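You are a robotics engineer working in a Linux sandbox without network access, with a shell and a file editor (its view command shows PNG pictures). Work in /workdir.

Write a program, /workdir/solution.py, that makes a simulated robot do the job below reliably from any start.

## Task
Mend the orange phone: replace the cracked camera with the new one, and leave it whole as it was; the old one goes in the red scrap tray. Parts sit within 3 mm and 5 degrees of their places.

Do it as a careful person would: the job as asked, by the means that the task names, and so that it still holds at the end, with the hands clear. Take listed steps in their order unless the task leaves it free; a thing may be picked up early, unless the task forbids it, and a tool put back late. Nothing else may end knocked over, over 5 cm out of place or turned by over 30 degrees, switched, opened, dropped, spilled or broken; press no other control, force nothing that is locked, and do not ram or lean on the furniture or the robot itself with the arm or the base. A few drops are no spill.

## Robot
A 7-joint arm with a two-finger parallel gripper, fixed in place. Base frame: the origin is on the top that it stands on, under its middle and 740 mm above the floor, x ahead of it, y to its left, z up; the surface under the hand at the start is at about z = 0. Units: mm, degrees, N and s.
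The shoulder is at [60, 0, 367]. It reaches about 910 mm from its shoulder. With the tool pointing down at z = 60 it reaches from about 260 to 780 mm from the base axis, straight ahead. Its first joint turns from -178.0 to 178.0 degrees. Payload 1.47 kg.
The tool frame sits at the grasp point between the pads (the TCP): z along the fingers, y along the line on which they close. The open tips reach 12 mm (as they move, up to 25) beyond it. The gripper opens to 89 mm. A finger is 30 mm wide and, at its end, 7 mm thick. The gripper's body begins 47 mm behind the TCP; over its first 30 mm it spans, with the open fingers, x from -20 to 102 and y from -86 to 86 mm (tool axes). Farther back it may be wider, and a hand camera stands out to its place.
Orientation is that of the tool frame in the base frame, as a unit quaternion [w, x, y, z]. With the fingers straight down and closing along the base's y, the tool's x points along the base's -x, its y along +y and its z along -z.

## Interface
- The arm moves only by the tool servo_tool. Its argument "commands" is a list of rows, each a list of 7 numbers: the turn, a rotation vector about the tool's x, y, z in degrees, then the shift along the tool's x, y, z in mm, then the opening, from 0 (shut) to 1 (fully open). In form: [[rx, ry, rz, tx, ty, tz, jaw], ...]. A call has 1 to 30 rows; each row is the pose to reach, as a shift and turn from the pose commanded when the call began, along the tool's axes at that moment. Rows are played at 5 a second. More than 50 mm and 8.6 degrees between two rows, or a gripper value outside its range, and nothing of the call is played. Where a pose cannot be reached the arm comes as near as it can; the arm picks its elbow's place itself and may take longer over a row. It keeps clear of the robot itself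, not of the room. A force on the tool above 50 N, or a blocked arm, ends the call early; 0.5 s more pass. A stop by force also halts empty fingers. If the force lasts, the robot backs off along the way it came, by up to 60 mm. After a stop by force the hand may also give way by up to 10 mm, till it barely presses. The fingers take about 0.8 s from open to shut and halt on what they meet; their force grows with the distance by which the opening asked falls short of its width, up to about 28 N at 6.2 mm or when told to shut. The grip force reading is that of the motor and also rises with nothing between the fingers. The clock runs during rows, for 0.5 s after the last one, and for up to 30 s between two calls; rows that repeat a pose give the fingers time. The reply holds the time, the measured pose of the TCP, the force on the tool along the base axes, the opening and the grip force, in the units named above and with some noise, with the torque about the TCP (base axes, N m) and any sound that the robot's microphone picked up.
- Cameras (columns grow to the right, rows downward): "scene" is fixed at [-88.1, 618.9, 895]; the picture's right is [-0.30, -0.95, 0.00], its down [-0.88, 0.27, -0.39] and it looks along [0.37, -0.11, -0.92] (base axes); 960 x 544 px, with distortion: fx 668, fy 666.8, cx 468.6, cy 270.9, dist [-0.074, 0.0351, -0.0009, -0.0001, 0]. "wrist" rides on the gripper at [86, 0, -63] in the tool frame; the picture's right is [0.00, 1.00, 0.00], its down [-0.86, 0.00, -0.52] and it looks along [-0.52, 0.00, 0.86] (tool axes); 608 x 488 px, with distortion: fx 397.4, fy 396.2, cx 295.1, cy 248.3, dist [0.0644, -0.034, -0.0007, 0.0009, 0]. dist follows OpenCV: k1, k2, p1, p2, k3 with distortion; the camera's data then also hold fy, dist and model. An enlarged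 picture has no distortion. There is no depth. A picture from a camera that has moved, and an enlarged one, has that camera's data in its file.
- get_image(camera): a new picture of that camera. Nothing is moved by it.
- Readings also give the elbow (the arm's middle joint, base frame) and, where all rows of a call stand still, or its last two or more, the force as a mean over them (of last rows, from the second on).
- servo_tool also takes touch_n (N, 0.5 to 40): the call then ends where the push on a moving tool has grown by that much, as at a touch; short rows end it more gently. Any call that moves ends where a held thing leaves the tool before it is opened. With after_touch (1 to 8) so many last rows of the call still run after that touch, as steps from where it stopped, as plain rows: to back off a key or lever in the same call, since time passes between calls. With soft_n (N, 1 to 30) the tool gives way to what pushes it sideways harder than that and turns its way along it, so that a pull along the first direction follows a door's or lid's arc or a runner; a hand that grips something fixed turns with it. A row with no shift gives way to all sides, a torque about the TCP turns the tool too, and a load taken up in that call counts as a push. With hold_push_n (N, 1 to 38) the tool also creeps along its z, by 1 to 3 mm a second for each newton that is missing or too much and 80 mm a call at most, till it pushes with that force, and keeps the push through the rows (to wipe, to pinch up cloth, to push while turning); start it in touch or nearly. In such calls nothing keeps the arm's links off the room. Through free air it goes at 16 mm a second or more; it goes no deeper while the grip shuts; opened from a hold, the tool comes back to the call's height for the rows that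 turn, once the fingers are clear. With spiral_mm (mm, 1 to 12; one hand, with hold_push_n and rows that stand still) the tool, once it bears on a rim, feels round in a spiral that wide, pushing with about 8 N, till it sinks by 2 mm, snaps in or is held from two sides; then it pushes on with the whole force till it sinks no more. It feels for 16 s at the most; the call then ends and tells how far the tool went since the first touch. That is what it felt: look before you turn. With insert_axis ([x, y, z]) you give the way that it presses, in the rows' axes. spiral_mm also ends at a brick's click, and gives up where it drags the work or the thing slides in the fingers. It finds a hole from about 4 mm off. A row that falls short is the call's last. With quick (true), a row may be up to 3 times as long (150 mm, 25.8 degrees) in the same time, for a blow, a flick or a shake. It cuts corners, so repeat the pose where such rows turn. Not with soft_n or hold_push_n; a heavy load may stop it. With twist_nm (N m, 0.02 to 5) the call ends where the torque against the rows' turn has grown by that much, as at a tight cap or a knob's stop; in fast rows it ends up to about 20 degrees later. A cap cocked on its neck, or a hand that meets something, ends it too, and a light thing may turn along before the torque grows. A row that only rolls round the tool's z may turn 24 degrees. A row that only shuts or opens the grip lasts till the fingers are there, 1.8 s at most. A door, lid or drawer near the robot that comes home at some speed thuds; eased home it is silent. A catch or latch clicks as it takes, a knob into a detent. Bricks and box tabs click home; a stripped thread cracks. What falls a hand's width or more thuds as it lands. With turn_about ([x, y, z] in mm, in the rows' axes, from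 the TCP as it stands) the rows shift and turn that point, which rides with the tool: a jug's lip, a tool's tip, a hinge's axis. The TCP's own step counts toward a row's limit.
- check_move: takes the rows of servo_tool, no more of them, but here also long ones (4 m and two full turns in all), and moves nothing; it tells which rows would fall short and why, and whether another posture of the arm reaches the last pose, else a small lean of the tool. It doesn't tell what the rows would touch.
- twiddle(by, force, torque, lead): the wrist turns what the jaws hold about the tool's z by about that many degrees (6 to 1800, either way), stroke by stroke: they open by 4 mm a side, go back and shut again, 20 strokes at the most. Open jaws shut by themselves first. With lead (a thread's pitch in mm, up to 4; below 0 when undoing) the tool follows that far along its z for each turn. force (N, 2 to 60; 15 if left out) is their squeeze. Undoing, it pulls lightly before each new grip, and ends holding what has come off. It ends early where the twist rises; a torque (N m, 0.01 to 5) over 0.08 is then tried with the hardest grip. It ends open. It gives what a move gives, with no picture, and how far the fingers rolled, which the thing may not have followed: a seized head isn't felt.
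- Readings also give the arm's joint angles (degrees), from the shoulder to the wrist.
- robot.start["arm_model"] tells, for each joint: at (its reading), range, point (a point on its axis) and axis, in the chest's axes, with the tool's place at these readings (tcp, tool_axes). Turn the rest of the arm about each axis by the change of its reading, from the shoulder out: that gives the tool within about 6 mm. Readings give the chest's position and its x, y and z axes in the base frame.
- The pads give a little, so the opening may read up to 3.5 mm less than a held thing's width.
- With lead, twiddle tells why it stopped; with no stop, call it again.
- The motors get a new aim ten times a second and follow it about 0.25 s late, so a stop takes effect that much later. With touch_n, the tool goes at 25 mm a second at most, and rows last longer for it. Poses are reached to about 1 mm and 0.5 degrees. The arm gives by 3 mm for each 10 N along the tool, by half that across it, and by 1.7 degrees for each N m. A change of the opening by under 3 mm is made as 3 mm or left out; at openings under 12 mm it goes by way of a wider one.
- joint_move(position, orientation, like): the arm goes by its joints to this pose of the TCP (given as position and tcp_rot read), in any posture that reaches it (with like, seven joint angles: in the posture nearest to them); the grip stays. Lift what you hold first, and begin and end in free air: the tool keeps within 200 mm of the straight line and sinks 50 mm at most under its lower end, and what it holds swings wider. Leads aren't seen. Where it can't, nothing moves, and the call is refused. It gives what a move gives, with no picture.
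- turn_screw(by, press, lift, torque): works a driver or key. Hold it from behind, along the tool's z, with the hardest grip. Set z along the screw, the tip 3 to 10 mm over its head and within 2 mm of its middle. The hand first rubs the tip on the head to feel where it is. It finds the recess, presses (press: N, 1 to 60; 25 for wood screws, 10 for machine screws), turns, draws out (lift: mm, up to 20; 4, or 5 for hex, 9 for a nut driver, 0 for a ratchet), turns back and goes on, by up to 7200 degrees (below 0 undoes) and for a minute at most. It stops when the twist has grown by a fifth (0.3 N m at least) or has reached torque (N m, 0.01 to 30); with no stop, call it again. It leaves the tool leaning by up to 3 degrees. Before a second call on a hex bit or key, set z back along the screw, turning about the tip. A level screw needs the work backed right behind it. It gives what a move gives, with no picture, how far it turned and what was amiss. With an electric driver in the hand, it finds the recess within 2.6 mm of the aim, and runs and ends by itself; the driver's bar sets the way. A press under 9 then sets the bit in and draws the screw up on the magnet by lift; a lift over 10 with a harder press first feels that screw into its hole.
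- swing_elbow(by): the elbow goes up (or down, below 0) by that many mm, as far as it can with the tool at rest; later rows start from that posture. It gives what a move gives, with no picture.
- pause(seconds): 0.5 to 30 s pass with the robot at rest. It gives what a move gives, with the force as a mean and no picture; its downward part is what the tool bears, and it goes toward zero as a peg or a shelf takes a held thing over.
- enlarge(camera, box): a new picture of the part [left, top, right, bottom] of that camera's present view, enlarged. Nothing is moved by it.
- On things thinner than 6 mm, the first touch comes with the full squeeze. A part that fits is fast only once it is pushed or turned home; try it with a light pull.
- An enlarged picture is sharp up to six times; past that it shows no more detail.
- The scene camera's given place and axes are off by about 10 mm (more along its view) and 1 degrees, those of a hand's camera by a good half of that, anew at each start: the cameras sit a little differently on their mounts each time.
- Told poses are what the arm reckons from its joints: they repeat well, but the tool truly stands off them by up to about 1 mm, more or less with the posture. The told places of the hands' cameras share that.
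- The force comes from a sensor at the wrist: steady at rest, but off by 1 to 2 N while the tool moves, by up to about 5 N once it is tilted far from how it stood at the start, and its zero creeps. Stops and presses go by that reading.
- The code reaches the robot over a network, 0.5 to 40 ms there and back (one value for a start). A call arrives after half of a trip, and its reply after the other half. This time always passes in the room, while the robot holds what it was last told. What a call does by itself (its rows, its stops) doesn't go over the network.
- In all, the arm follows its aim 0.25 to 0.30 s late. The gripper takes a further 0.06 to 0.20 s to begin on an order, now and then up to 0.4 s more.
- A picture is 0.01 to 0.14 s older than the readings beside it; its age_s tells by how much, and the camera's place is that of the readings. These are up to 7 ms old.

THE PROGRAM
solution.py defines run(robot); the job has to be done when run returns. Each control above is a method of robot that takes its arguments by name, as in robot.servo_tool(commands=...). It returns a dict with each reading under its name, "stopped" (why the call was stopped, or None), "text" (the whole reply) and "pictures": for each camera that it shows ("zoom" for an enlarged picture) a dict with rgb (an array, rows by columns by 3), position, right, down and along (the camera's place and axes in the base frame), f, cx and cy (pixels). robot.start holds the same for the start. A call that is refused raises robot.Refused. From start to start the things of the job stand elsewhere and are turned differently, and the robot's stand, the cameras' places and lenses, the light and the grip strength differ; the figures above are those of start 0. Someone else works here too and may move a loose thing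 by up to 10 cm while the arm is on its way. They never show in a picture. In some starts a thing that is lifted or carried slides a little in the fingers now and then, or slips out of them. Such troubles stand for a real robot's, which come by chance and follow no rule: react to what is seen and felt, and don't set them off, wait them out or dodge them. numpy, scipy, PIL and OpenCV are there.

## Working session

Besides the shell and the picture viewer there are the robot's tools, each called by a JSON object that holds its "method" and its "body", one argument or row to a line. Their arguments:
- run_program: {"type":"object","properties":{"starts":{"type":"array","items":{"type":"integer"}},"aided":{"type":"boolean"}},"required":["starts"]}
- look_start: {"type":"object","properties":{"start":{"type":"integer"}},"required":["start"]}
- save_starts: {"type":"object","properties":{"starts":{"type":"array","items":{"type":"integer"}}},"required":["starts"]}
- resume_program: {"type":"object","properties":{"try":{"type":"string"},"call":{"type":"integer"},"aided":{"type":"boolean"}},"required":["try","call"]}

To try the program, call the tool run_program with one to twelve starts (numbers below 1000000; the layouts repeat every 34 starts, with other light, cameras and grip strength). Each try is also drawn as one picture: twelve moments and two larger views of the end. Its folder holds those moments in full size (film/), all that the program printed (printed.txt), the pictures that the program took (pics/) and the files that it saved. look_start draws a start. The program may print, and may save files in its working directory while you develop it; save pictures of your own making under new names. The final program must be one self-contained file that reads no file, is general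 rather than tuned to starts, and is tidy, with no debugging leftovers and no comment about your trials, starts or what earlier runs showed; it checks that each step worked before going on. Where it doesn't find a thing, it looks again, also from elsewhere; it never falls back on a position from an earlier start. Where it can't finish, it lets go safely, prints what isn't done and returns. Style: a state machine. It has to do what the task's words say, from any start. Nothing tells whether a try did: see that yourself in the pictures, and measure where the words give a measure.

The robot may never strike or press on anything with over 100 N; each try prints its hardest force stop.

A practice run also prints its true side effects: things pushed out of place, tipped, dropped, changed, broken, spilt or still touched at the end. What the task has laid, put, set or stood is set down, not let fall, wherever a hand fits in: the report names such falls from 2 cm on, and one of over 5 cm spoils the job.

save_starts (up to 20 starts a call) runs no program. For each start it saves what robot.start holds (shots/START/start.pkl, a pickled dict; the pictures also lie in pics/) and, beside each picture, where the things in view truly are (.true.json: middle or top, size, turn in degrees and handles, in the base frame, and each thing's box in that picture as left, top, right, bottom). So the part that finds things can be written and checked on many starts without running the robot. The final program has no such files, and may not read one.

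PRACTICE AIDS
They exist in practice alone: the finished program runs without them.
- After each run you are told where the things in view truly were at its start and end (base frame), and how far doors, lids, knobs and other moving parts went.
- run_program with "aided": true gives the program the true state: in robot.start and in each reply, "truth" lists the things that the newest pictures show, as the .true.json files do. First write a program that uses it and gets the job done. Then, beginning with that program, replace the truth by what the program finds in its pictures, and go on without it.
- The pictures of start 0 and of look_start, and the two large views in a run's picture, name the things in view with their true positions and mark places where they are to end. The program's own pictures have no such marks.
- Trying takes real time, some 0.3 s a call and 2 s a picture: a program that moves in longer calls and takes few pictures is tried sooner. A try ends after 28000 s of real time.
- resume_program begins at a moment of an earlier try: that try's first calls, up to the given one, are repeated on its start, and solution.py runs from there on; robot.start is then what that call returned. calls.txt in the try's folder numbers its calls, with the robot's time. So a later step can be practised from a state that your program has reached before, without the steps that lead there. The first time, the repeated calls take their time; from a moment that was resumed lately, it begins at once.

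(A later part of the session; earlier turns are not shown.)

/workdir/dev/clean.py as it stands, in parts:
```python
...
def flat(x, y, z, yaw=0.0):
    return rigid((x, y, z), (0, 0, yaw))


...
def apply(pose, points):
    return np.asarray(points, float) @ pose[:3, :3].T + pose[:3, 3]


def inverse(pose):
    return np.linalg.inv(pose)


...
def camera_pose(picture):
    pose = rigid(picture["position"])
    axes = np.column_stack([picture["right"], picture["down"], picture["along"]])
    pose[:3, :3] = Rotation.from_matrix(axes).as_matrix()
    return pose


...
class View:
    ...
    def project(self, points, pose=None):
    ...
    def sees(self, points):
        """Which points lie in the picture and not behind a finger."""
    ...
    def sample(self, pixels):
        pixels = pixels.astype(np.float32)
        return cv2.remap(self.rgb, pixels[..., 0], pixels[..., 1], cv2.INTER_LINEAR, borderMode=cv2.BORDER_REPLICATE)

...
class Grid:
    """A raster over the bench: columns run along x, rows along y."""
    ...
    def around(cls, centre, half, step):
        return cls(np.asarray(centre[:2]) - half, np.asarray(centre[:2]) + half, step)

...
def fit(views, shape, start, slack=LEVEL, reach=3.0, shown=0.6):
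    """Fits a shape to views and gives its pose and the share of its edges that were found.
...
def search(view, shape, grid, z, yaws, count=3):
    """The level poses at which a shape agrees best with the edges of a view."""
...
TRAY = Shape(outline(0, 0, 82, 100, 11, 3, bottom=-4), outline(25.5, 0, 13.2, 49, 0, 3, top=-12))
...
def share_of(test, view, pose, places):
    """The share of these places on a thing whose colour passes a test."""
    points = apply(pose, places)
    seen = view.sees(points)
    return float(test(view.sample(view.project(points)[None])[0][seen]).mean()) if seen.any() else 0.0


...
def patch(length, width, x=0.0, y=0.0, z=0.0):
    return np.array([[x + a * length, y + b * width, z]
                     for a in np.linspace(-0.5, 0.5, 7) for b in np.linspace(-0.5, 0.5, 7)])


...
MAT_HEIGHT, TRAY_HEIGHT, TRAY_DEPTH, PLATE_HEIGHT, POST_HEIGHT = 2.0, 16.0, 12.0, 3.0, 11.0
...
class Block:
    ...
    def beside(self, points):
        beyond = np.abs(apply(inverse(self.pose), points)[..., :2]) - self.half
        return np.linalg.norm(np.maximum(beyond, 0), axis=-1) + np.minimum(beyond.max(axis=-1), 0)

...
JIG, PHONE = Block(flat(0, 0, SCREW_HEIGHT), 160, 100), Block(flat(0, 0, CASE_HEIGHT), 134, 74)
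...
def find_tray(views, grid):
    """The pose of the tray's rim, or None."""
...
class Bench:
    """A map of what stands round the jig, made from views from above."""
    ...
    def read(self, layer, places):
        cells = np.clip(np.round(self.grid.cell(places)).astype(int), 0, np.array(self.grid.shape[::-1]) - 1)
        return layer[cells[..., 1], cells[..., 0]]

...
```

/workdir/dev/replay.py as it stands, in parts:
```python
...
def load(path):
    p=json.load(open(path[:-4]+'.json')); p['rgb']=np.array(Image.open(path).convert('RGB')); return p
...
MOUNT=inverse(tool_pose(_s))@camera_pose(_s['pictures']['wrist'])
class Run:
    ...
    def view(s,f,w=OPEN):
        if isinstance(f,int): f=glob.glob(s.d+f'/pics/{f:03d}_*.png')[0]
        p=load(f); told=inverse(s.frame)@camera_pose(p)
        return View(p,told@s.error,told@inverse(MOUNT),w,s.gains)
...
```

View /tmp/z22.png

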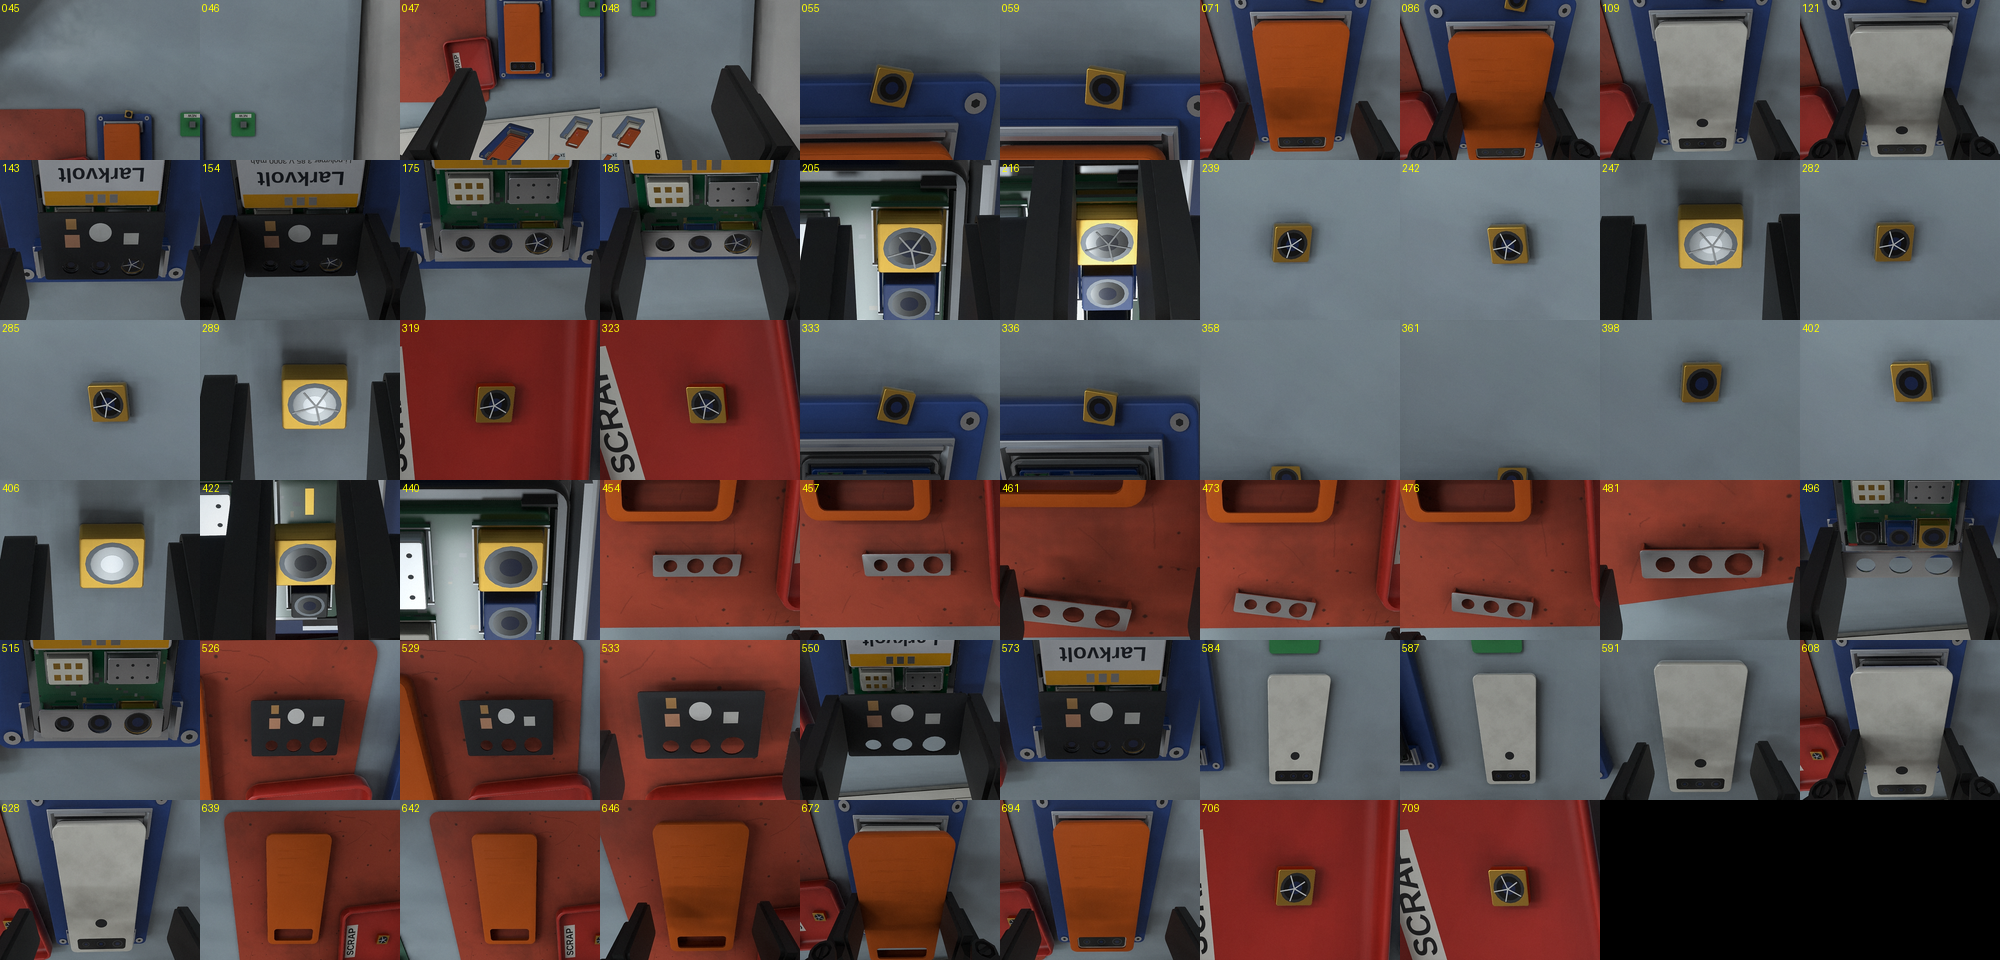

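View /tmp/z24.png

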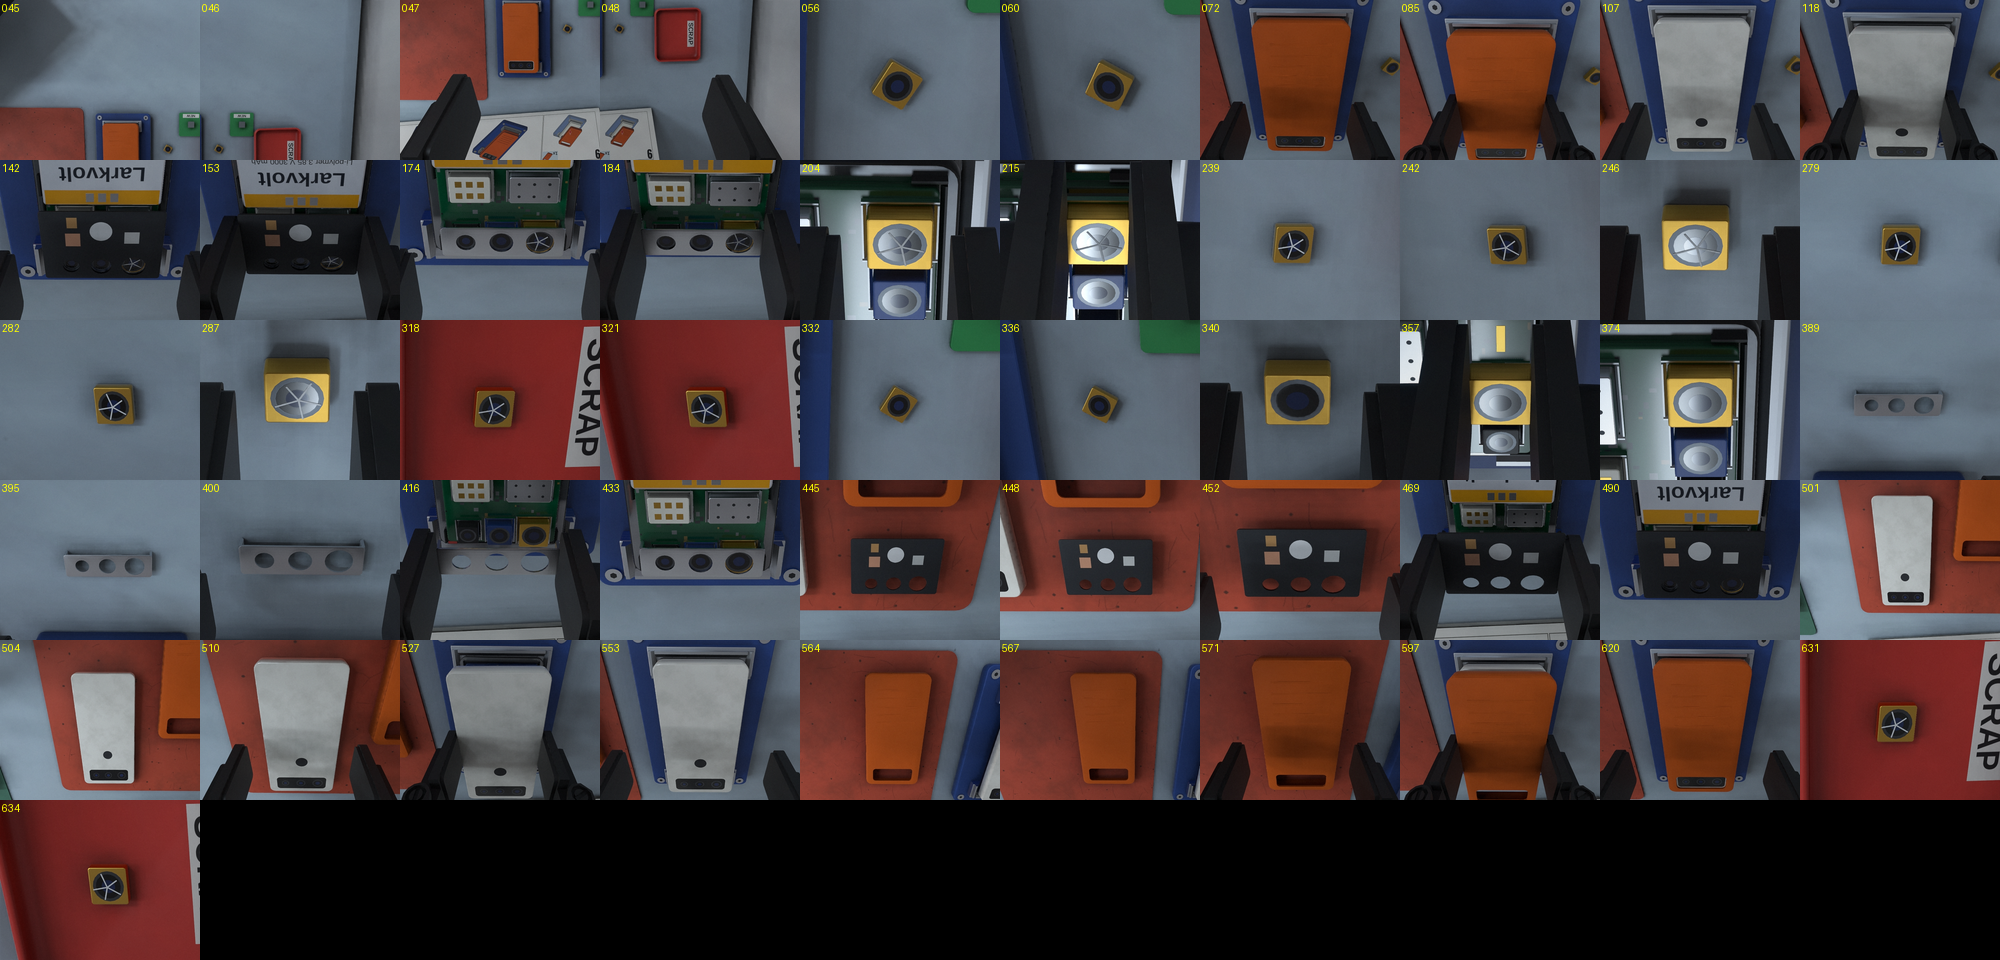

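```bash
cd /workdir && python3 - <<'E'
import glob,os
from PIL import Image, ImageDraw
for s,a,b in ((22,216,320),(24,215,320)):
    fs=sorted(glob.glob(f'/workdir/runs/075_start{s}/pics/*wrist.png'),key=lambda f:int(os.path.basename(f).split('_')[0]))
    fs=[f for f in fs if a<=int(os.path.basename(f).split('_')[0])<=b]
    cols=5; w,h=400,321
    m=Image.new('RGB',(cols*w,((len(fs)+cols-1)//cols)*h))
    for k,f in enumerate(fs):
        im=Image.open(f).convert('RGB').resize((w,h),Image.LANCZOS)
        ImageDraw.Draw(im).text((2,2),os.path.basename(f).split('_')[0],fill=(255,255,0))
        m.paste(im,((k%cols)*w,(k//cols)*h))
    m.save(f'/tmp/w{s}.png')
E
sed -n 700,858p solution.py; sed -n 334,346p solution.py
```

```text
JIG, PHONE = Block(flat(0, 0, SCREW_HEIGHT), 160, 100), Block(flat(0, 0, CASE_HEIGHT), 134, 74)
PHONE_BODY = [
    Block(flat(-55, 0, 24), 20, 68), Block(flat(55, 0, 24), 20, 68),                # the jig's clamps
    Block(flat(0, 0, 27), 121, 58), Block(flat(-48, 0, 33.3), 17, 54),              # chassis, speaker box
    Block(flat(-11, 0, 31.3), 54, 49), Block(flat(26, 0.7, 30.7), 11, 42),          # battery, chip can and SIM reader
    Block(flat(48, -7, 30.7), 11, 24),                                              # the other two cameras
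]


def hand_outline(opening):
    """Points on the outside of the fingers and of the hand's body, in the tool frame."""
    tip = tip_depth(opening)
    plate = product(np.linspace(-15, 15, 7), ((0, 0), (7, 0)))
    link = product((-8, 0, 8), ((10, 3.5), (13.3, 7), (14, 30)))
    fingers = [(x, side * (opening / 2 + out), tip - rise) for x, (out, rise) in [*plate, *link] for side in (-1, 1)]
    fingers += [(x, side * (opening / 2 + 7), tip - 36) for x in (-15, 15) for side in (-1, 1)]
    linkage = product((-20, 20), (-86, -43, 0, 43, 86), (-47,))
    camera = product((60, 104), (-28, 28), (-47, -77))
    wrist = [(*(58 * direction(angle)), z) for angle in range(0, 360, 30) for z in (-77, -130, -200)]
    return np.array(fingers), np.array([*linkage, *camera, *wrist], float)


def bench_colour(image, valid):
    plain = valid & ~(is_red(image) | is_orange(image) | is_blue(image) | is_green(image))
    return np.median(image[plain], axis=0)


def find_tray(views, grid):
    """The pose of the tray's rim, or None."""
    best, best_share = None, 0.55
    for view in views:
        for guess, turn in product(search(view, TRAY, grid, TRAY_HEIGHT, range(0, 180, 4), 4), (0, 180)):
            pose, share = fit([view], TRAY, guess @ flat(0, 0, 0, turn), (9, 9, 0.4, 0.01, 0.01, 9), 4)
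            if share > best_share and share_of(is_red, view, pose, patch(55, 70, z=-TRAY_DEPTH)) > 0.6:
                best, best_share = pose, share
    return best


class Bench:
    """A map of what stands round the jig, made from views from above."""

    grid = Grid((-290, -400), (290, 400), 2.0)
    cells = grid.points(0)

    def __init__(self, views):
        """The first views, with no part laid out yet, show the tall things and how far the mat goes."""
        self.stand = []     # the green plate for the new camera and the post on it
        image, seen = self.update(views)
        known = np.any([block.beside(self.cells) < 22 for block in self.blocks([PHONE])], axis=0)
        other = morph(seen & ~(self.table | is_red(image) | known), cv2.MORPH_OPEN, 14, self.grid)
        self.tall = self.hulls(morph(other, cv2.MORPH_CLOSE, 24, self.grid), 9000)
        self.tall |= np.maximum.accumulate(self.tall & (self.cells[..., 0] > 90), axis=1)
        self.tall_gap = self.distances(~self.tall)
        self.mat_area = self.hulls(self.mat & ~self.tall, 9000)

    def update(self, views):
        """Notes where the tray and the camera's stand are, and where bench and mat lie bare."""
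        image, nearest = np.zeros(self.cells.shape, np.float32), np.full(self.grid.shape, np.inf)
        for view in views:
            plan, valid = view.plan(self.grid, 0)
            distance = np.where(valid, np.linalg.norm(self.cells - view.pose[:3, 3], axis=-1), np.inf)
            plan *= BENCH_COLOUR / bench_colour(plan, valid & (self.cells[..., 0] < 100))
            image[distance < nearest] = plan[distance < nearest]
            nearest = np.minimum(nearest, distance)
        image, seen = cv2.GaussianBlur(image, (0, 0), 0.8), np.isfinite(nearest)
        self.tray, self.bumps = find_tray(views, self.grid), []
        for places in blobs(is_green(image) & (JIG.beside(self.cells) > 0), self.grid, 900):
            centre, sides, angle = cv2.minAreaRect(places.astype(np.float32))
            if 34 < min(sides) <= max(sides) < 54:
                self.stand = [Block(flat(*centre, PLATE_HEIGHT, angle), 46, 46),
                              Block(flat(*centre, POST_HEIGHT, angle), 13, 13)]
        tone = np.log((image + 4) / BENCH_COLOUR)
        table = seen & (np.ptp(tone, axis=-1) < 0.14) & (np.abs(tone.mean(axis=-1)) < 0.8)
        self.table = morph(table, cv2.MORPH_CLOSE, 5, self.grid)
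        mat = morph(is_red(image), cv2.MORPH_CLOSE, 5, self.grid)
        if self.tray is not None:
            mat &= Block(self.tray, 90, 106).beside(self.cells) > 4
        self.mat = morph(mat, cv2.MORPH_OPEN, 10, self.grid)
        return image, seen

    def hulls(self, mask, least):
        filled = np.zeros(self.grid.shape, np.uint8)
        for places in blobs(mask, self.grid, least):
            cv2.drawContours(filled, [cv2.convexHull(np.int32(self.grid.cell(places)))], 0, 1, -1)
        return filled > 0

    def distances(self, mask):
        return cv2.distanceTransform(mask.astype(np.uint8), cv2.DIST_L2, 5).clip(0, 999) * self.grid.step

    def room(self, mask, places):
        """For each row of places, how far the nearest of them is from the edge of a bare area."""
        return self.read(self.distances(mask & ~self.tall), places).min(axis=-1)

    def read(self, layer, places):
        cells = np.clip(np.round(self.grid.cell(places)).astype(int), 0, np.array(self.grid.shape[::-1]) - 1)
        return layer[cells[..., 1], cells[..., 0]]

    def level(self, place):
        """The height of what a thing at this place would lie on."""
        if self.in_tray(place):
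            return self.tray[2, 3] - TRAY_DEPTH
        mat = MAT_HEIGHT if self.read(self.mat_area, place) else 0.0
        return max([mat] + [block.pose[2, 3] for block in self.stand if block.beside(place) < 0])

    def in_tray(self, place):
        return self.tray is not None and Block(self.tray, 77, 93).beside(np.r_[place[:2], 0]) < 0

    def is_beside_tray(self, block):
        if self.tray is None or self.in_tray(block.pose[:3, 3]):
            return False
        return Block(self.tray, 85, 101).beside(apply(block.pose, patch(*2 * block.half))).min() < 18

    def blocks(self, others):
        walls = []
        if self.tray is not None:
            walls = [Block(self.tray @ flat(x, y, 0), length, width) for x, y, length, width in
                     ((40, 0, 6, 101), (-40, 0, 6, 101), (0, 48, 85, 6), (0, -48, 85, 6))]
        return [JIG] + self.stand + self.bumps + walls + others

    def gaps(self, points, others):
        """How much room there is round each of these points."""
        behind_leaflet = points - np.maximum(points[..., 2:], 0) * [0.3, 0, 0]
        return np.min([self.read(self.tall_gap, behind_leaflet)]
                      + [block.gap(points) for block in self.blocks(others)], axis=0)

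    def clearance(self, poses, opening, others):
        """For each pose of the tool, the room that its fingers have; the body counts for less, as it needs more."""
        fingers, body = hand_outline(opening)
        poses = np.asarray(poses)
        points = np.einsum("nij,pj->npi", poses[:, :3, :3], np.vstack([fingers, body])) + poses[:, None, :3, 3]
        gaps = self.gaps(points, others)
        gaps[:, len(fingers):] -= 5
        return gaps.min(axis=1)


# ---------------------------------------------------------------- the parts

def is_white(image):
    return (image.min(axis=-1) > 90) & (np.ptp(image, axis=-1) < 0.3 * image.max(axis=-1))


def is_grey(image):
    return np.ptp(image, axis=-1) < 0.4 * image.max(axis=-1) + 12


def shows_crack(view, pose):
    """Whether light lines cross the dark ring of a camera's lens."""
    ring = [(*(3.2 * direction(angle)), 0) for angle in range(0, 360, 3)]
    corners = [(a, b, 0) for a in (-5.2, 5.2) for b in (-5.2, 5.2)]
    lens, frame = (view.sample(view.project(apply(pose, places))[None])[0, :, 0] for places in (ring, corners))
    return np.mean(lens > 0.6 * np.median(frame)) > 0.03


def is_alike(pose, other):
    """Whether two poses of the tool put the fingers in about the same place."""
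    return np.linalg.norm(pose[:2, 3] - other[:2, 3]) < 5 and abs(wrap(yaw_of(pose) - yaw_of(other), 180)) < 18

CAMERA = Shape(outline(0, 0, 12.8, 12.8, 0.8, 0.8, rounding=0.25), circle(0, 0, 5.25, 0.7), circle(0, 0, 4.25, 1.5))
CAMERA_BACK = Shape(outline(0, 0, 12.8, 12.8, 0.8, 0.8, rounding=0.25))
TRAY = Shape(outline(0, 0, 82, 100, 11, 3, bottom=-4), outline(25.5, 0, 13.2, 49, 0, 3, top=-12))


# ---------------------------------------------------------------- finding things

def blobs(mask, grid, least):
    """The patches of a mask that cover at least so many square mm, largest first, as places."""
    count, labels, stats, _ = cv2.connectedComponentsWithStats(mask.astype(np.uint8))
    order = sorted(range(1, count), key=lambda k: -stats[k, cv2.CC_STAT_AREA])
    return [grid.place(np.argwhere(labels == k)[:, ::-1]) for k in order
            if stats[k, cv2.CC_STAT_AREA] * grid.step ** 2 >= least]
```

View /tmp/w22.png

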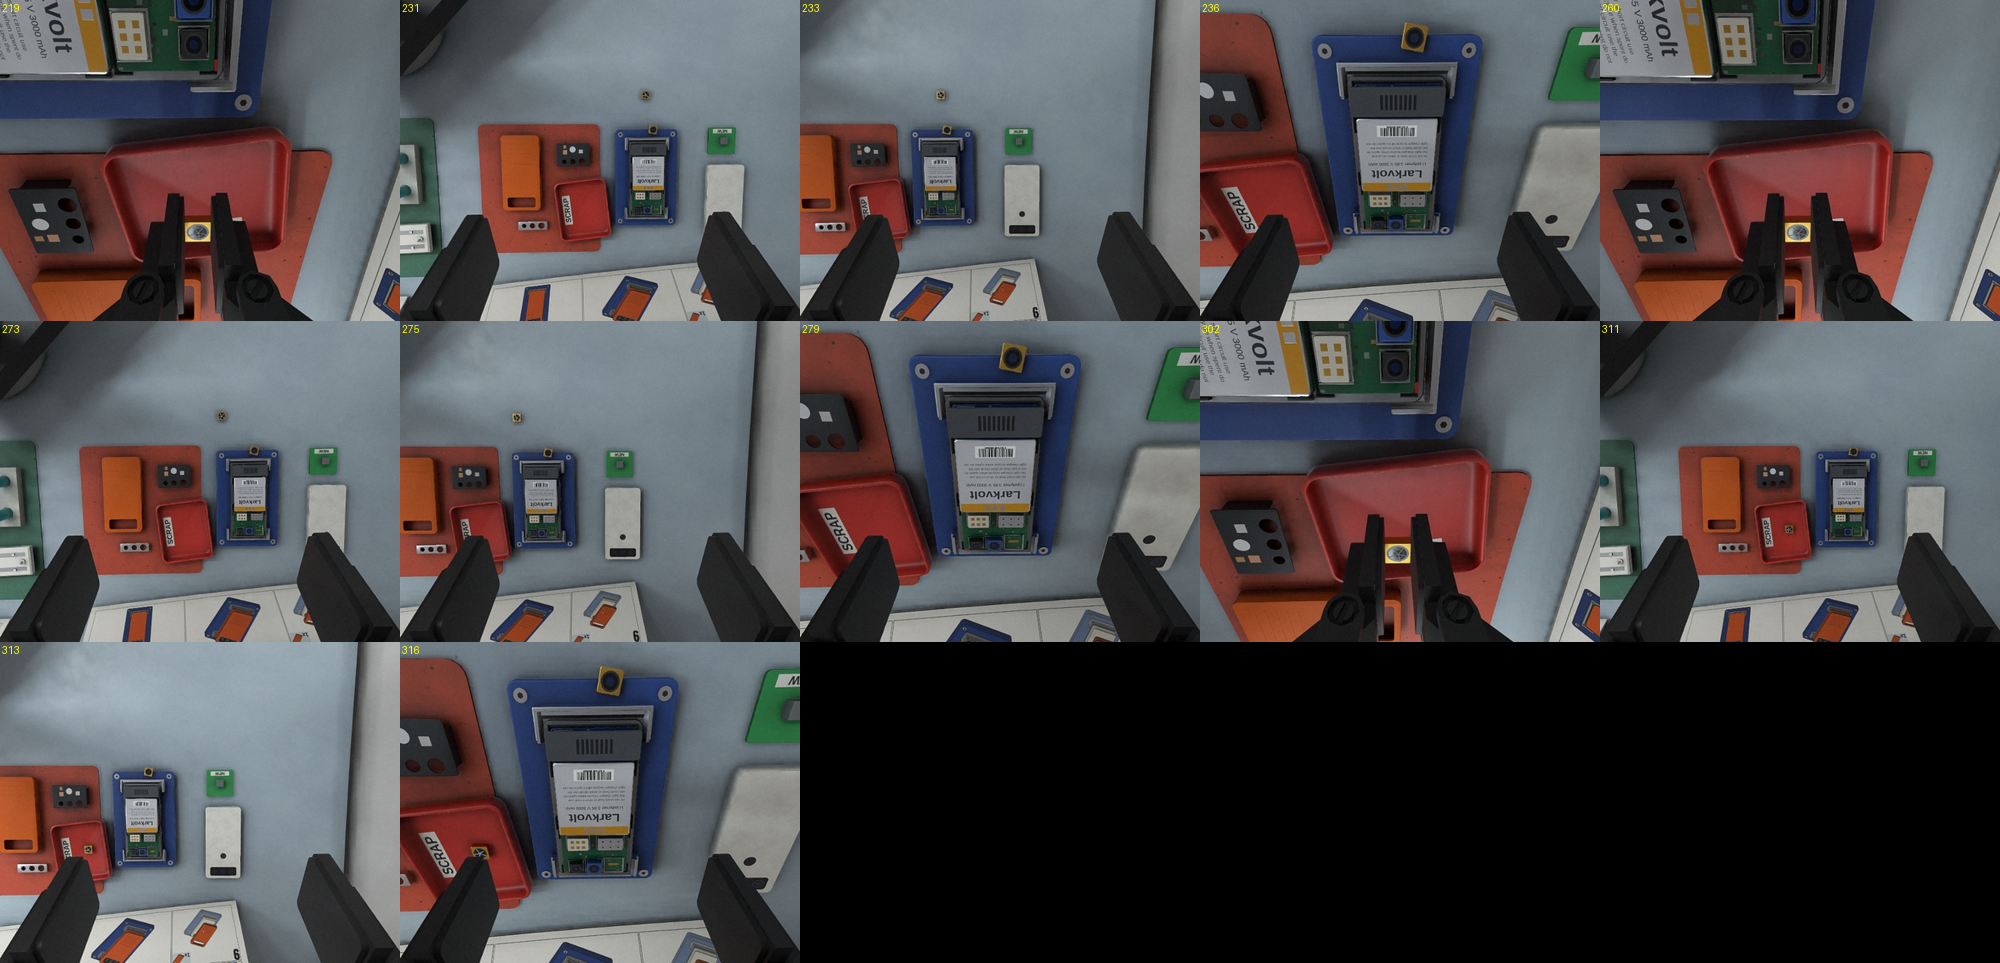

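View /tmp/w24.png

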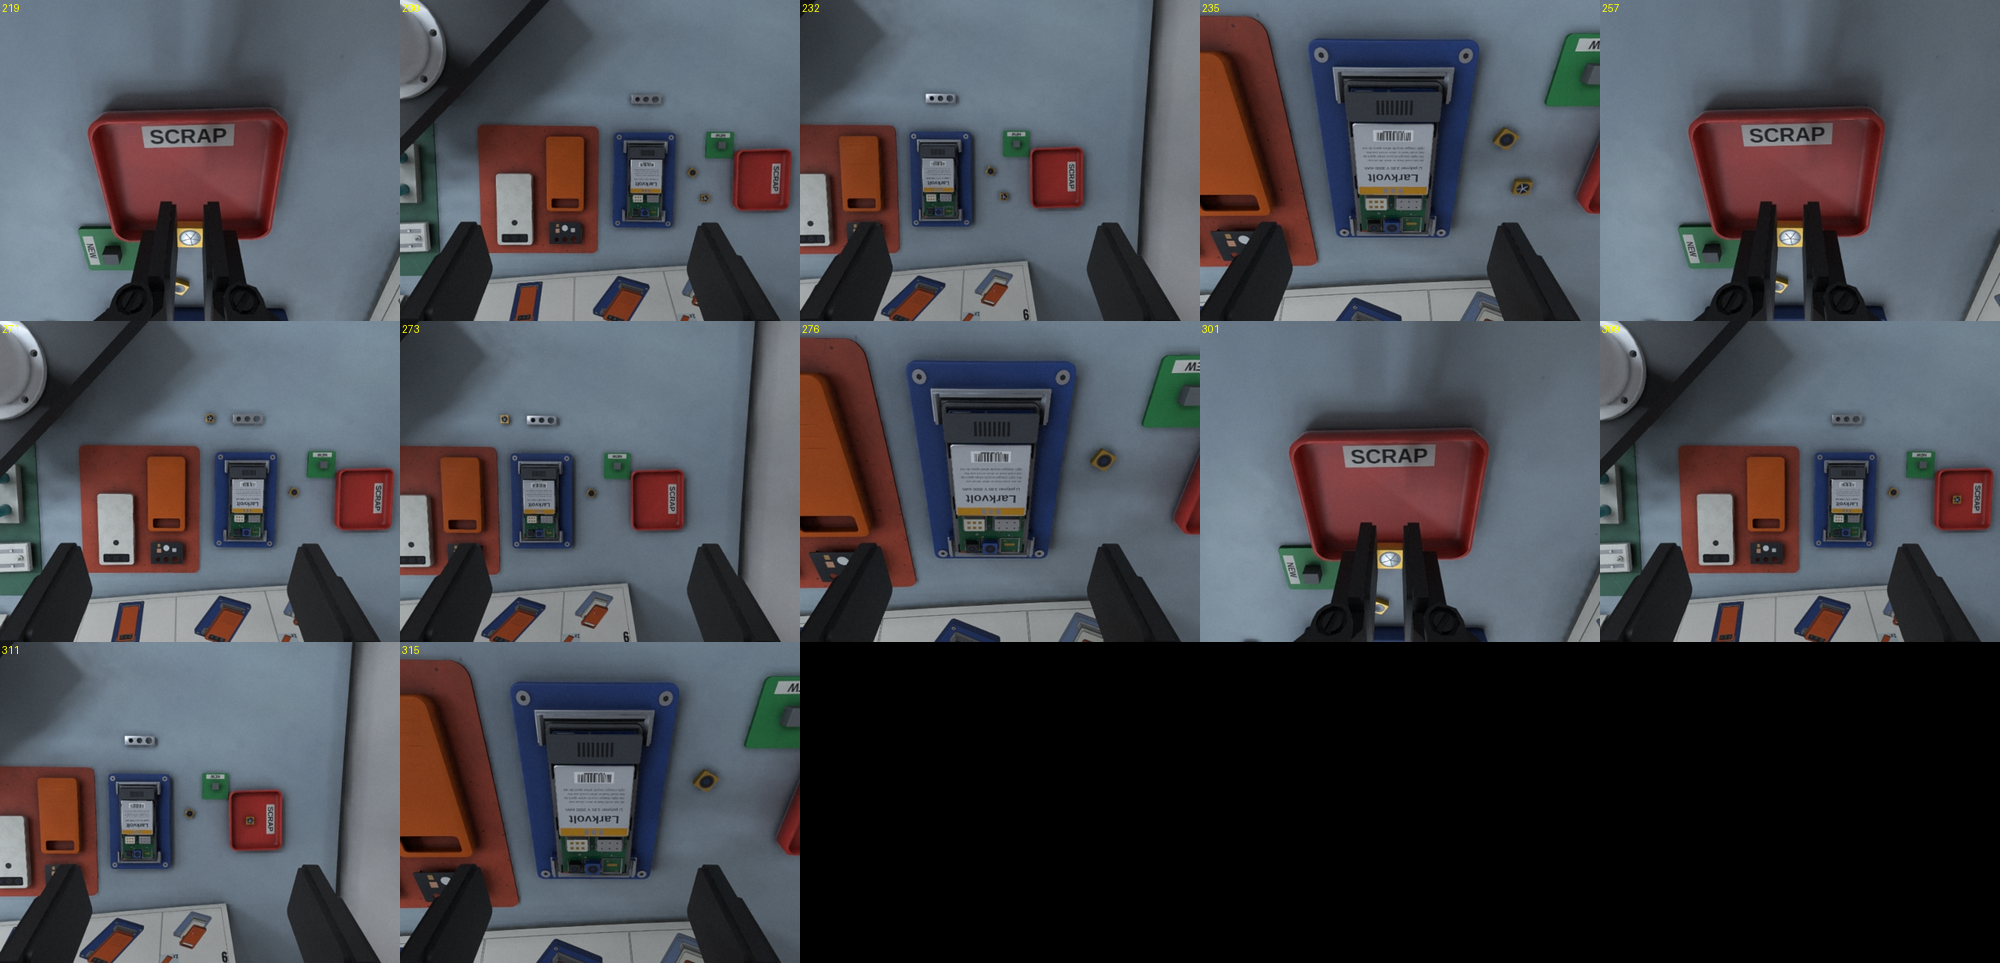

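```bash
cd /workdir && ls dev | tr '\n' ' '; echo; cat dev/build.sh; cat runs/075_start22/pics/219_wrist.json | head -50 | tr -d '\n ' | cut -c1-900; echo; grep -n "is_red" dev/core.py dev/vis.py dev/hand.py dev/bench.py dev/job.py; nproc
```

```text
bench.py bench_v5.py build.sh clean.py core.py debug.py drops.py e1.py e10.py e2.py e3.py e4.py e5.py e6.py e7.py e8.py e9.py firststeps.py hand.py job.py job_old.py job_v5.py job_v6.py job_v7.py job_v8.py job_v9.py lib.py logf.sh mont.py off.py picof.py replay.py solution_v9.py sub.py summ.py t1.py t2.py t3.py t4.py t5.py t6.py tab.py vis.py 
#!/bin/bash
cd /workdir
cat dev/core.py dev/vis.py dev/hand.py dev/bench.py dev/job.py > dev/clean.py
if [ "$1" = debug ]; then cat dev/clean.py dev/debug.py > solution.py; else cp dev/clean.py solution.py; fi
python3 -m py_compile solution.py && python3 -m pyflakes dev/clean.py 2>/dev/null; wc -l solution.py
{"position":[521.3,69.6,128.6],"right":[0.7052,-0.709,0.0019],"down":[-0.6073,-0.6028,0.5175],"along":[-0.3657,-0.3661,-0.8557],"f":397.4,"cx":295.1,"cy":248.3,"fy":396.2,"dist":[0.0644,-0.034,-0.0007,0.0009,0],"model":"radial","age_s":0.121}

dev/vis.py:199:def is_red(image):
dev/bench.py:82:    plain = valid & ~(is_red(image) | is_orange(image) | is_blue(image) | is_green(image))
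dev/bench.py:92:            if share > best_share and share_of(is_red, view, pose, patch(55, 70, z=-TRAY_DEPTH)) > 0.6:
dev/bench.py:108:        other = morph(seen & ~(self.table | is_red(image) | known), cv2.MORPH_OPEN, 14, self.grid)
dev/bench.py:133:        mat = morph(is_red(image), cv2.MORPH_CLOSE, 5, self.grid)
2
```

```bash
cd /workdir && cat dev/lib.py | head -80; cat dev/replay.py | head -80; sed -n 1,60p dev/debug.py
```

```text
import numpy as np, cv2, json, pickle, time
from scipy.spatial.transform import Rotation as Rot

def quat_to_mat(q):
    return Rot.from_quat([q[1], q[2], q[3], q[0]]).as_matrix()
def mat_to_quat(R):
    x, y, z, w = Rot.from_matrix(R).as_quat()
    return [float(w), float(x), float(y), float(z)]
def rz(a):
    return Rot.from_euler('z', a, degrees=True).as_matrix()
def down(yaw, pitch=0.0):
    """Tool pointing down with its x axis along heading yaw."""
    return rz(yaw) @ np.diag([1., -1., -1.]) @ Rot.from_euler('y', pitch, degrees=True).as_matrix()

class Arm:
    def __init__(s, robot):
        s.robot = robot
        s.last = robot.start
        s.p = np.array(robot.start['position'], float)
        s.R = quat_to_mat(robot.start['tcp_rot'])
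        s.jaw = min(1.0, robot.start['width'] / 88.8)
    def pos(s): return np.array(s.last['position'], float)
    def rot(s): return quat_to_mat(s.last['tcp_rot'])
    def rows(s, p, R, jaw, step=45., turn=8.):
        dp = s.R.T @ (np.array(p) - s.p)
        rv = Rot.from_matrix(s.R.T @ R).as_rotvec(degrees=True)
        n = int(max(1, np.ceil(np.linalg.norm(dp) / step), np.ceil(np.linalg.norm(rv) / turn)))
        return [[*map(float, rv * k / n), *map(float, dp * k / n), float(jaw)] for k in range(1, n + 1)]
    def go(s, p=None, R=None, jaw=None, step=45., turn=8., hold=0, **kw):
        p = s.p if p is None else np.array(p, float)
        R = s.R if R is None else R
        jaw = s.jaw if jaw is None else jaw
        while True:
            rows = s.rows(p, R, jaw, step, turn)
            done = len(rows) + hold <= 30
            rows = rows + [rows[-1]] * hold if done else rows[:min(len(rows), 30 - hold)]
            r = s.robot.servo_tool(commands=rows, **kw)
            s.last = r; s.jaw = jaw
            if r['stopped']:
                s.p, s.R = s.pos(), s.rot()
                return r
            s.p = s.p + s.R @ np.array(rows[-1][3:6])
            s.R = s.R @ Rot.from_rotvec(rows[-1][:3], degrees=True).as_matrix()
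            if done: return r
def brief(r):
    return ' '.join(f"{k}={r.get(k)}" for k in ['time_s','position','contact_force','ft_torque','width','gripper_force','stopped'])
def tip(w):
    return float(np.interp(w,[0,12,18,27,36,44,52.8,61.9,76.1,88.8],[24.5,25.2,25.3,25.05,24.5,23.7,22.5,20.8,16.8,12.2]))
def truth(r,*names):
    for t in r['truth']:
        if t['name'] in ('round cell','repair leaflet','contact plate','charger board','scrap tray','red scrap tray'): continue
        if not names or t['name'] in names: print('   ',{k:v for k,v in t.items() if k!='box'})
def brief(r):
    extra=[l for l in r['text'].split('\n') if l.split(':')[0] not in r and not l.startswith('stopped in')]
    extra+=[f'{k}={r[k]}' for k in r if k not in ('stopped','text','time_s','position','tcp_rot','contact_force','ft_torque','width','gripper_force','joint angles','elbow',"joints allow a turn about the tool's z of",'chest position','chest axes','truth','pictures','mean force')]
    return f"t={r['time_s']} p={r['position']} F={r.get('mean force',r['contact_force'])} T={r['ft_torque']} w={r['width']} g={r['gripper_force']} {(r['stopped'] or '')[:70]} {extra or ''}"
def brief(r):
    f=r.get('mean force',r['contact_force'])
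    return f"t={r['time_s']} p={r['position']} F={f} T={r['ft_torque']} w={r['width']} g={r['gripper_force']} {(r['stopped'] or '')[:60]} {r.get('heard','')}"
def truth(r,*names):
    for t in r['truth']:
        if t['name'] in names: print('   ',t['name'],t['centre'],t['yaw'],t['tilt'],t['foot_top_z'])
def zoom_at(robot,r,P,half):
    c=r['pictures']['wrist']; d=np.array(P)-c['position']
    u=c['cx']+c['f']*(d@c['right'])/(d@c['along']); v=c['cy']+c['f']*(d@c['down'])/(d@c['along'])
    h=half*c['f']/(d@c['along'])
    return robot.enlarge(camera='wrist',box=[int(max(0,u-h)),int(max(0,v-0.8*h)),int(min(607,u+h)),int(min(487,v+0.8*h))])
def look(robot,P,half):
    r=robot.get_image(camera='wrist'); zoom_at(robot,r,P,half); return r
def zoom_scene(robot,P,half):
    c=robot.start['pictures']['scene']; d=np.array(P)-c['position']
    u=c['cx']+c['f']*(d@c['right'])/(d@c['along']); v=c['cy']+c['f']*(d@c['down'])/(d@c['along'])
    h=half*c['f']/(d@c['along'])
    return robot.enlarge(camera='scene',box=[int(max(0,u-h)),int(max(0,v-0.57*h)),int(min(959,u+h)),int(min(543,v+0.57*h))])
def settle(a,P,R=None,tol=0.25,ztol=0.6,n=6):
    P=np.array(P,float); a.go(P,R)
    for i in range(n):
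        e=a.pos()-P
        if np.hypot(*e[:2])<tol and abs(e[2])<ztol: break
        a.go(a.p-0.6*e)
import sys, glob, json, pickle, os
exec(''.join(open(f'/workdir/dev/{n}.py').read() for n in ('core','vis','hand','bench','job')))
from PIL import Image
np.set_printoptions(suppress=True,linewidth=170,precision=2)
def load(path):
    p=json.load(open(path[:-4]+'.json')); p['rgb']=np.array(Image.open(path).convert('RGB')); return p
def six(T): return np.r_[T[:3,3],turn_of(T)]
_s=pickle.load(open('/workdir/shots/0/start.pkl','rb'))
MOUNT=inverse(tool_pose(_s))@camera_pose(_s['pictures']['wrist'])
class Run:
    def __init__(s,d,verbose=False):
        s.d=f'/workdir/runs/{d}'; s.files=sorted(glob.glob(s.d+'/pics/*.png'))
        s.frame=np.eye(4); s.error=np.eye(4); s.gains=np.ones(3)
        f=[x for x in s.files if not os.path.basename(x).startswith('000')]
        p=load(f[0]); phone=spot_phone(View(p,camera_pose(p)),Grid((-900,-900),(900,900),3.0))
        s.frame=flat(*phone[:2,3],0,yaw_of(phone))
        grid=Grid.around((-40,0),170,2.0)
        s.gains=BENCH_COLOUR/bench_colour(*s.view(f[1]).plan(grid,0))
        phone=spot_phone(s.view(f[2]),grid); s.frame=s.frame@flat(*phone[:2,3],0,yaw_of(phone))
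        s.calfiles=f[3:9]; s.frame0=s.frame
        s.views=[s.view(x) for x in f[3:9]]
        e,j,share=calibrate(s.views); s.error=e; s.frame=s.frame@j; s.share=share
        if verbose: print(d,'error',six(e),'jig',six(j),'share',round(share,2))
    def view(s,f,w=OPEN):
        if isinstance(f,int): f=glob.glob(s.d+f'/pics/{f:03d}_*.png')[0]
        p=load(f); told=inverse(s.frame)@camera_pose(p)
        return View(p,told@s.error,told@inverse(MOUNT),w,s.gains)
def draw(view,shape,pose,size=(608,488),r=2):
    im=np.clip(view.rgb,0,255).astype(np.uint8); im=cv2.resize(im,None,fx=2,fy=2)
    pts=apply(pose,shape.edges(apply(inverse(pose),view.pose[:3,3]))); px=view.project(pts)
    for p,s in zip(px,view.sees(pts)): cv2.circle(im,tuple(np.round(p*2+0.5).astype(int).tolist()),r,(0,255,0) if s else (255,0,255),-1)
    return cv2.resize(im,size,interpolation=cv2.INTER_AREA)
def sheet(ims,cols,path='/tmp/m1.png'):
    ims=ims+[ims[0]*0]*(-len(ims)%cols); Image.fromarray(np.vstack([np.hstack(ims[k:k+cols]) for k in range(0,len(ims),cols)])).save(path)


# ======== DEBUG
import time as _time, traceback as _tb
np.set_printoptions(suppress=True, linewidth=170, precision=1)
_LOG = []
def _log(*a):
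    _LOG.append(' '.join(map(str, a)))
    open('log.txt', 'w').write('\n'.join(_LOG) + '\n')
def _six(T):
    return None if T is None else np.r_[T[:3, 3], turn_of(T)]
class _Robot:
    def __init__(s, r):
        s.verbose = False
        s.r, s.start, s.Refused, s.n, s.truth, s.brief = r, r.start, r.Refused, 0, {}, []
    def __getattr__(s, name):
        f = getattr(s.r, name)
        def call(**kw):
            s.n += 1
            out = f(**kw)
            for t in out.get('truth') or []: s.truth[t['name']] = (s.n, t)
            if name == 'servo_tool':
                opts = {k: v for k, v in kw.items() if k != 'commands'}
                if 'hold_push_n' in opts or out['stopped'] or out.get('heard') or s.verbose:
                    P = inverse(s.rep.hand.frame) @ tool_pose(out)
                    _log('     #', s.n, opts, P[:3, 3], 'F', np.array(out.get('mean force', out['contact_force'])), 'w', out['width'], out.get('heard', ''), (out['stopped'] or '').replace('the force on the tool changed by as much as was asked','touch').split('; the commanded')[0][:150])
            return out
        return call
def _truth(rep):
    n, t = rep.robot.truth.get(rep.part.name, (0, None))
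    if t is None or n < rep.robot.n - 1: return ''
    return f"truth {apply(inverse(rep.hand.frame), t['centre'])} top {t['foot_top_z'][1]} yaw {wrap(t['yaw'] + 90 - yaw_of(rep.hand.frame)):.1f} tilt {t['tilt']}"
def _wrap(name, show):
    f = getattr(Repair, name)
    def g(self, *a, **k):
        out = f(self, *a, **k)
        _log('   ', name, self.robot.n, show(self, out, a))
        return out
    g.__name__ = name
    setattr(Repair, name, g)
_wrap('refit', lambda s, o, a: f"{_six(o[0])} share {o[1]:.2f} moved {_six(inverse(a[0]) @ o[0])} {_truth(s)}")
_wrap('inspect_camera', lambda s, o, a: f"{_six(a[0])[:3]} -> {_six(o)} {s.part.attitude} {_truth(s)}")
_wrap('inspect_layer', lambda s, o, a: f"{_six(a[0])} -> {_six(o)} {_truth(s)}")
_wrap('survey', lambda s, o, a: f"tray {_six(s.bench.tray)}")
_wrap('grip', lambda s, o, a: f"tool {s.hand.pose[:3, 3]} head {yaw_of(s.hand.pose):.0f} w {s.hand.width} hold {s.hold[:3, 3]}")
_wrap('insert', lambda s, o, a: f"home {a[0][:3, 3]} {yaw_of(a[0]):.1f} at {s.hand.pose[:3, 3]} {yaw_of(s.hand.pose):.1f} {o}")
_wrap('release', lambda s, o, a: f"{_six(s.part.place)}")
_wrap('feel_height', lambda s, o, a: f"frame z {s.hand.frame[2, 3]:.2f}")
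_sj = Repair.sight_jig
def _s(self, *a):
    f = self.hand.frame; _sj(self, *a); _log('    jig', _six(inverse(f) @ self.hand.frame)[[0, 1, 2, 5]] if f is not self.hand.frame else 'unseen', np.array(self.hand.reading['joint angles']).round())
Repair.sight_jig = _s
_unload = Hand.unload
def _u(self):
    self.robot.verbose = True; _unload(self); self.robot.verbose = False
#Hand.unload = _u
def run(robot):
    r = _Robot(robot); rep = r.rep = Repair(r); state = rep.find_phone; t0 = _time.time(); troubles = 0
    while state is not None:
        name = state.__name__
```

```bash
cd /workdir && ls runs | sed 's/_.*//' | uniq -c | tail -30 | tr '\n' ' '; cat > dev/t7.py <<'E'
import sys
exec(open('/workdir/dev/replay.py').read())
import pickle
out=[]
for d in sys.argv[1:]:
    try:
        r=Run(d)
    except Exception as e:
        print(d,'skip',repr(e)[:60]); continue
    ws=[f for f in r.files if f.endswith('wrist.png') and not os.path.basename(f).startswith('000')]
    over=[]; 
    for f in ws[8:]:
        p=json.load(open(f[:-4]+'.json')); tool=inverse(r.frame)@camera_pose(p)@inverse(MOUNT)
        if tool[2,3]>320: over.append(f); continue
        if tool[2,3]<95 and JIG.beside(tool[:3,3])>10 and len(over)>=2:
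            tray=find_tray([r.view(x) for x in over[-2:]],Bench.grid)
            if tray is None or np.linalg.norm(tray[:2,3]-tool[:2,3])>45: continue
            v=r.view(f,12.0); g=Grid.around(tray[:2,3],130,1.5)
            best=max((fit([v],TRAY,guess@flat(0,0,0,t),(9,9,0.4,0.01,0.01,9),4) for guess,t in product(search(v,TRAY,g,TRAY_HEIGHT,range(0,180,4),4),(0,180))),key=lambda e:e[1])
            pts=apply(best[0],patch(55,70,z=-TRAY_DEPTH)); seen=v.sees(pts); c=v.sample(v.project(pts)[None])[0][seen]+4
            print(d,os.path.basename(f),'share %.2f off %.1f red %.2f'%(best[1],np.linalg.norm(best[0][:2,3]-tray[:2,3]),share_of(is_red,v,best[0],patch(55,70,z=-TRAY_DEPTH))),'r/g pct',np.percentile(c[:,0]/c[:,1],[25,40,50,75]),'found',find_tray([v],g) is not None,flush=True)
E
(python3 dev/t7.py 075_start2{0,1,2,3,4} > /tmp/a.txt & python3 dev/t7.py 075_start2{5,6,7,8,9} > /tmp/b.txt; wait); cat /tmp/a.txt /tmp/b.txt
```

```text
      6 043       1 044       1 045       1 046       1 047       1 048       6 049       6 050       6 051       8 052       8 053       9 054       1 055       8 056       1 057       1 058       8 059       8 060      12 061      12 062       1 064      12 066      12 067       2 069       2 070       4 071       1 072       1 073      12 074      10 075 075_start20 218_wrist.png share 0.74 off 3.7 red 0.90 r/g pct [2.3  2.38 2.41 2.49] found True
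075_start21 221_wrist.png share 0.77 off 2.1 red 0.83 r/g pct [1.7  1.84 1.88 1.96] found True
075_start22 219_wrist.png share 0.46 off 0.9 red 0.93 r/g pct [1.71 1.81 1.86 2.04] found False
075_start22 260_wrist.png share 0.43 off 3.6 red 0.86 r/g pct [1.72 1.83 1.88 2.05] found False
075_start22 302_wrist.png share 0.72 off 5.7 red 0.88 r/g pct [1.76 1.81 1.88 2.04] found True
075_start23 218_wrist.png share 0.55 off 1.4 red 0.88 r/g pct [1.68 1.71 1.73 1.82] found False
075_start24 219_wrist.png share 0.57 off 1.0 red 0.88 r/g pct [1.75 1.78 1.79 1.84] found True
075_start24 257_wrist.png share 0.62 off 3.7 red 0.78 r/g pct [1.74 1.81 1.83 1.88] found True
075_start24 301_wrist.png share 0.60 off 3.8 red 0.77 r/g pct [1.7  1.79 1.82 1.87] found True
075_start25 216_wrist.png share 0.65 off 2.8 red 0.86 r/g pct [1.87 1.9  1.96 2.1 ] found True
075_start26 218_wrist.png share 0.54 off 3.0 red 0.93 r/g pct [2.05 2.16 2.19 2.33] found False
075_start27 217_wrist.png share 0.66 off 3.6 red 0.93 r/g pct [2.28 2.32 2.38 2.5 ] found True
075_start28 216_wrist.png share 0.89 off 3.3 red 0.88 r/g pct [1.94 2.02 2.07 2.15] found True
075_start29 216_wrist.png share 0.65 off 4.3 red 0.93 r/g pct [1.81 1.84 1.9  2.01] found True
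```

```bash
cd /workdir && cat > dev/t8.py <<'E'
import sys
exec(open('/workdir/dev/replay.py').read())
import pickle
out=[]
for d in sys.argv[2:]:
    try:
        r=Run(d)
    except Exception as e:
        print(d,'skip',repr(e)[:60]); continue
    ws=[f for f in r.files if f.endswith('wrist.png') and not os.path.basename(f).startswith('000')]
    over=[]; 
    for f in ws[8:]:
        p=json.load(open(f[:-4]+'.json')); tool=inverse(r.frame)@camera_pose(p)@inverse(MOUNT)
        if tool[2,3]>320: over.append(f); continue
        if tool[2,3]<95 and JIG.beside(tool[:3,3])>10 and len(over)>=2:
            tray=find_tray([r.view(x) for x in over[-2:]],Bench.grid)
            if tray is None or np.linalg.norm(tray[:2,3]-tool[:2,3])>45: continue
            out.append(dict(run=d,file=f,over=over[-2:],frame=r.frame,error=r.error,gains=r.gains,tray=tray))
pickle.dump(out,open(sys.argv[1],'wb'))
E
R=$(ls runs | grep -E '^(061|062|066|067|071|074|075)_'); A=$(echo "$R" | awk 'NR%2==0'); B=$(echo "$R" | awk 'NR%2==1'); time (python3 dev/t8.py /tmp/ta.pkl $A & python3 dev/t8.py /tmp/tb.pkl $B; wait)
```

```text
062_start86 skip IndexError('list index out of range')
066_start86 skip IndexError('list index out of range')
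real	4m46.210s
user	9m12.232s
sys	0m3.904s
```

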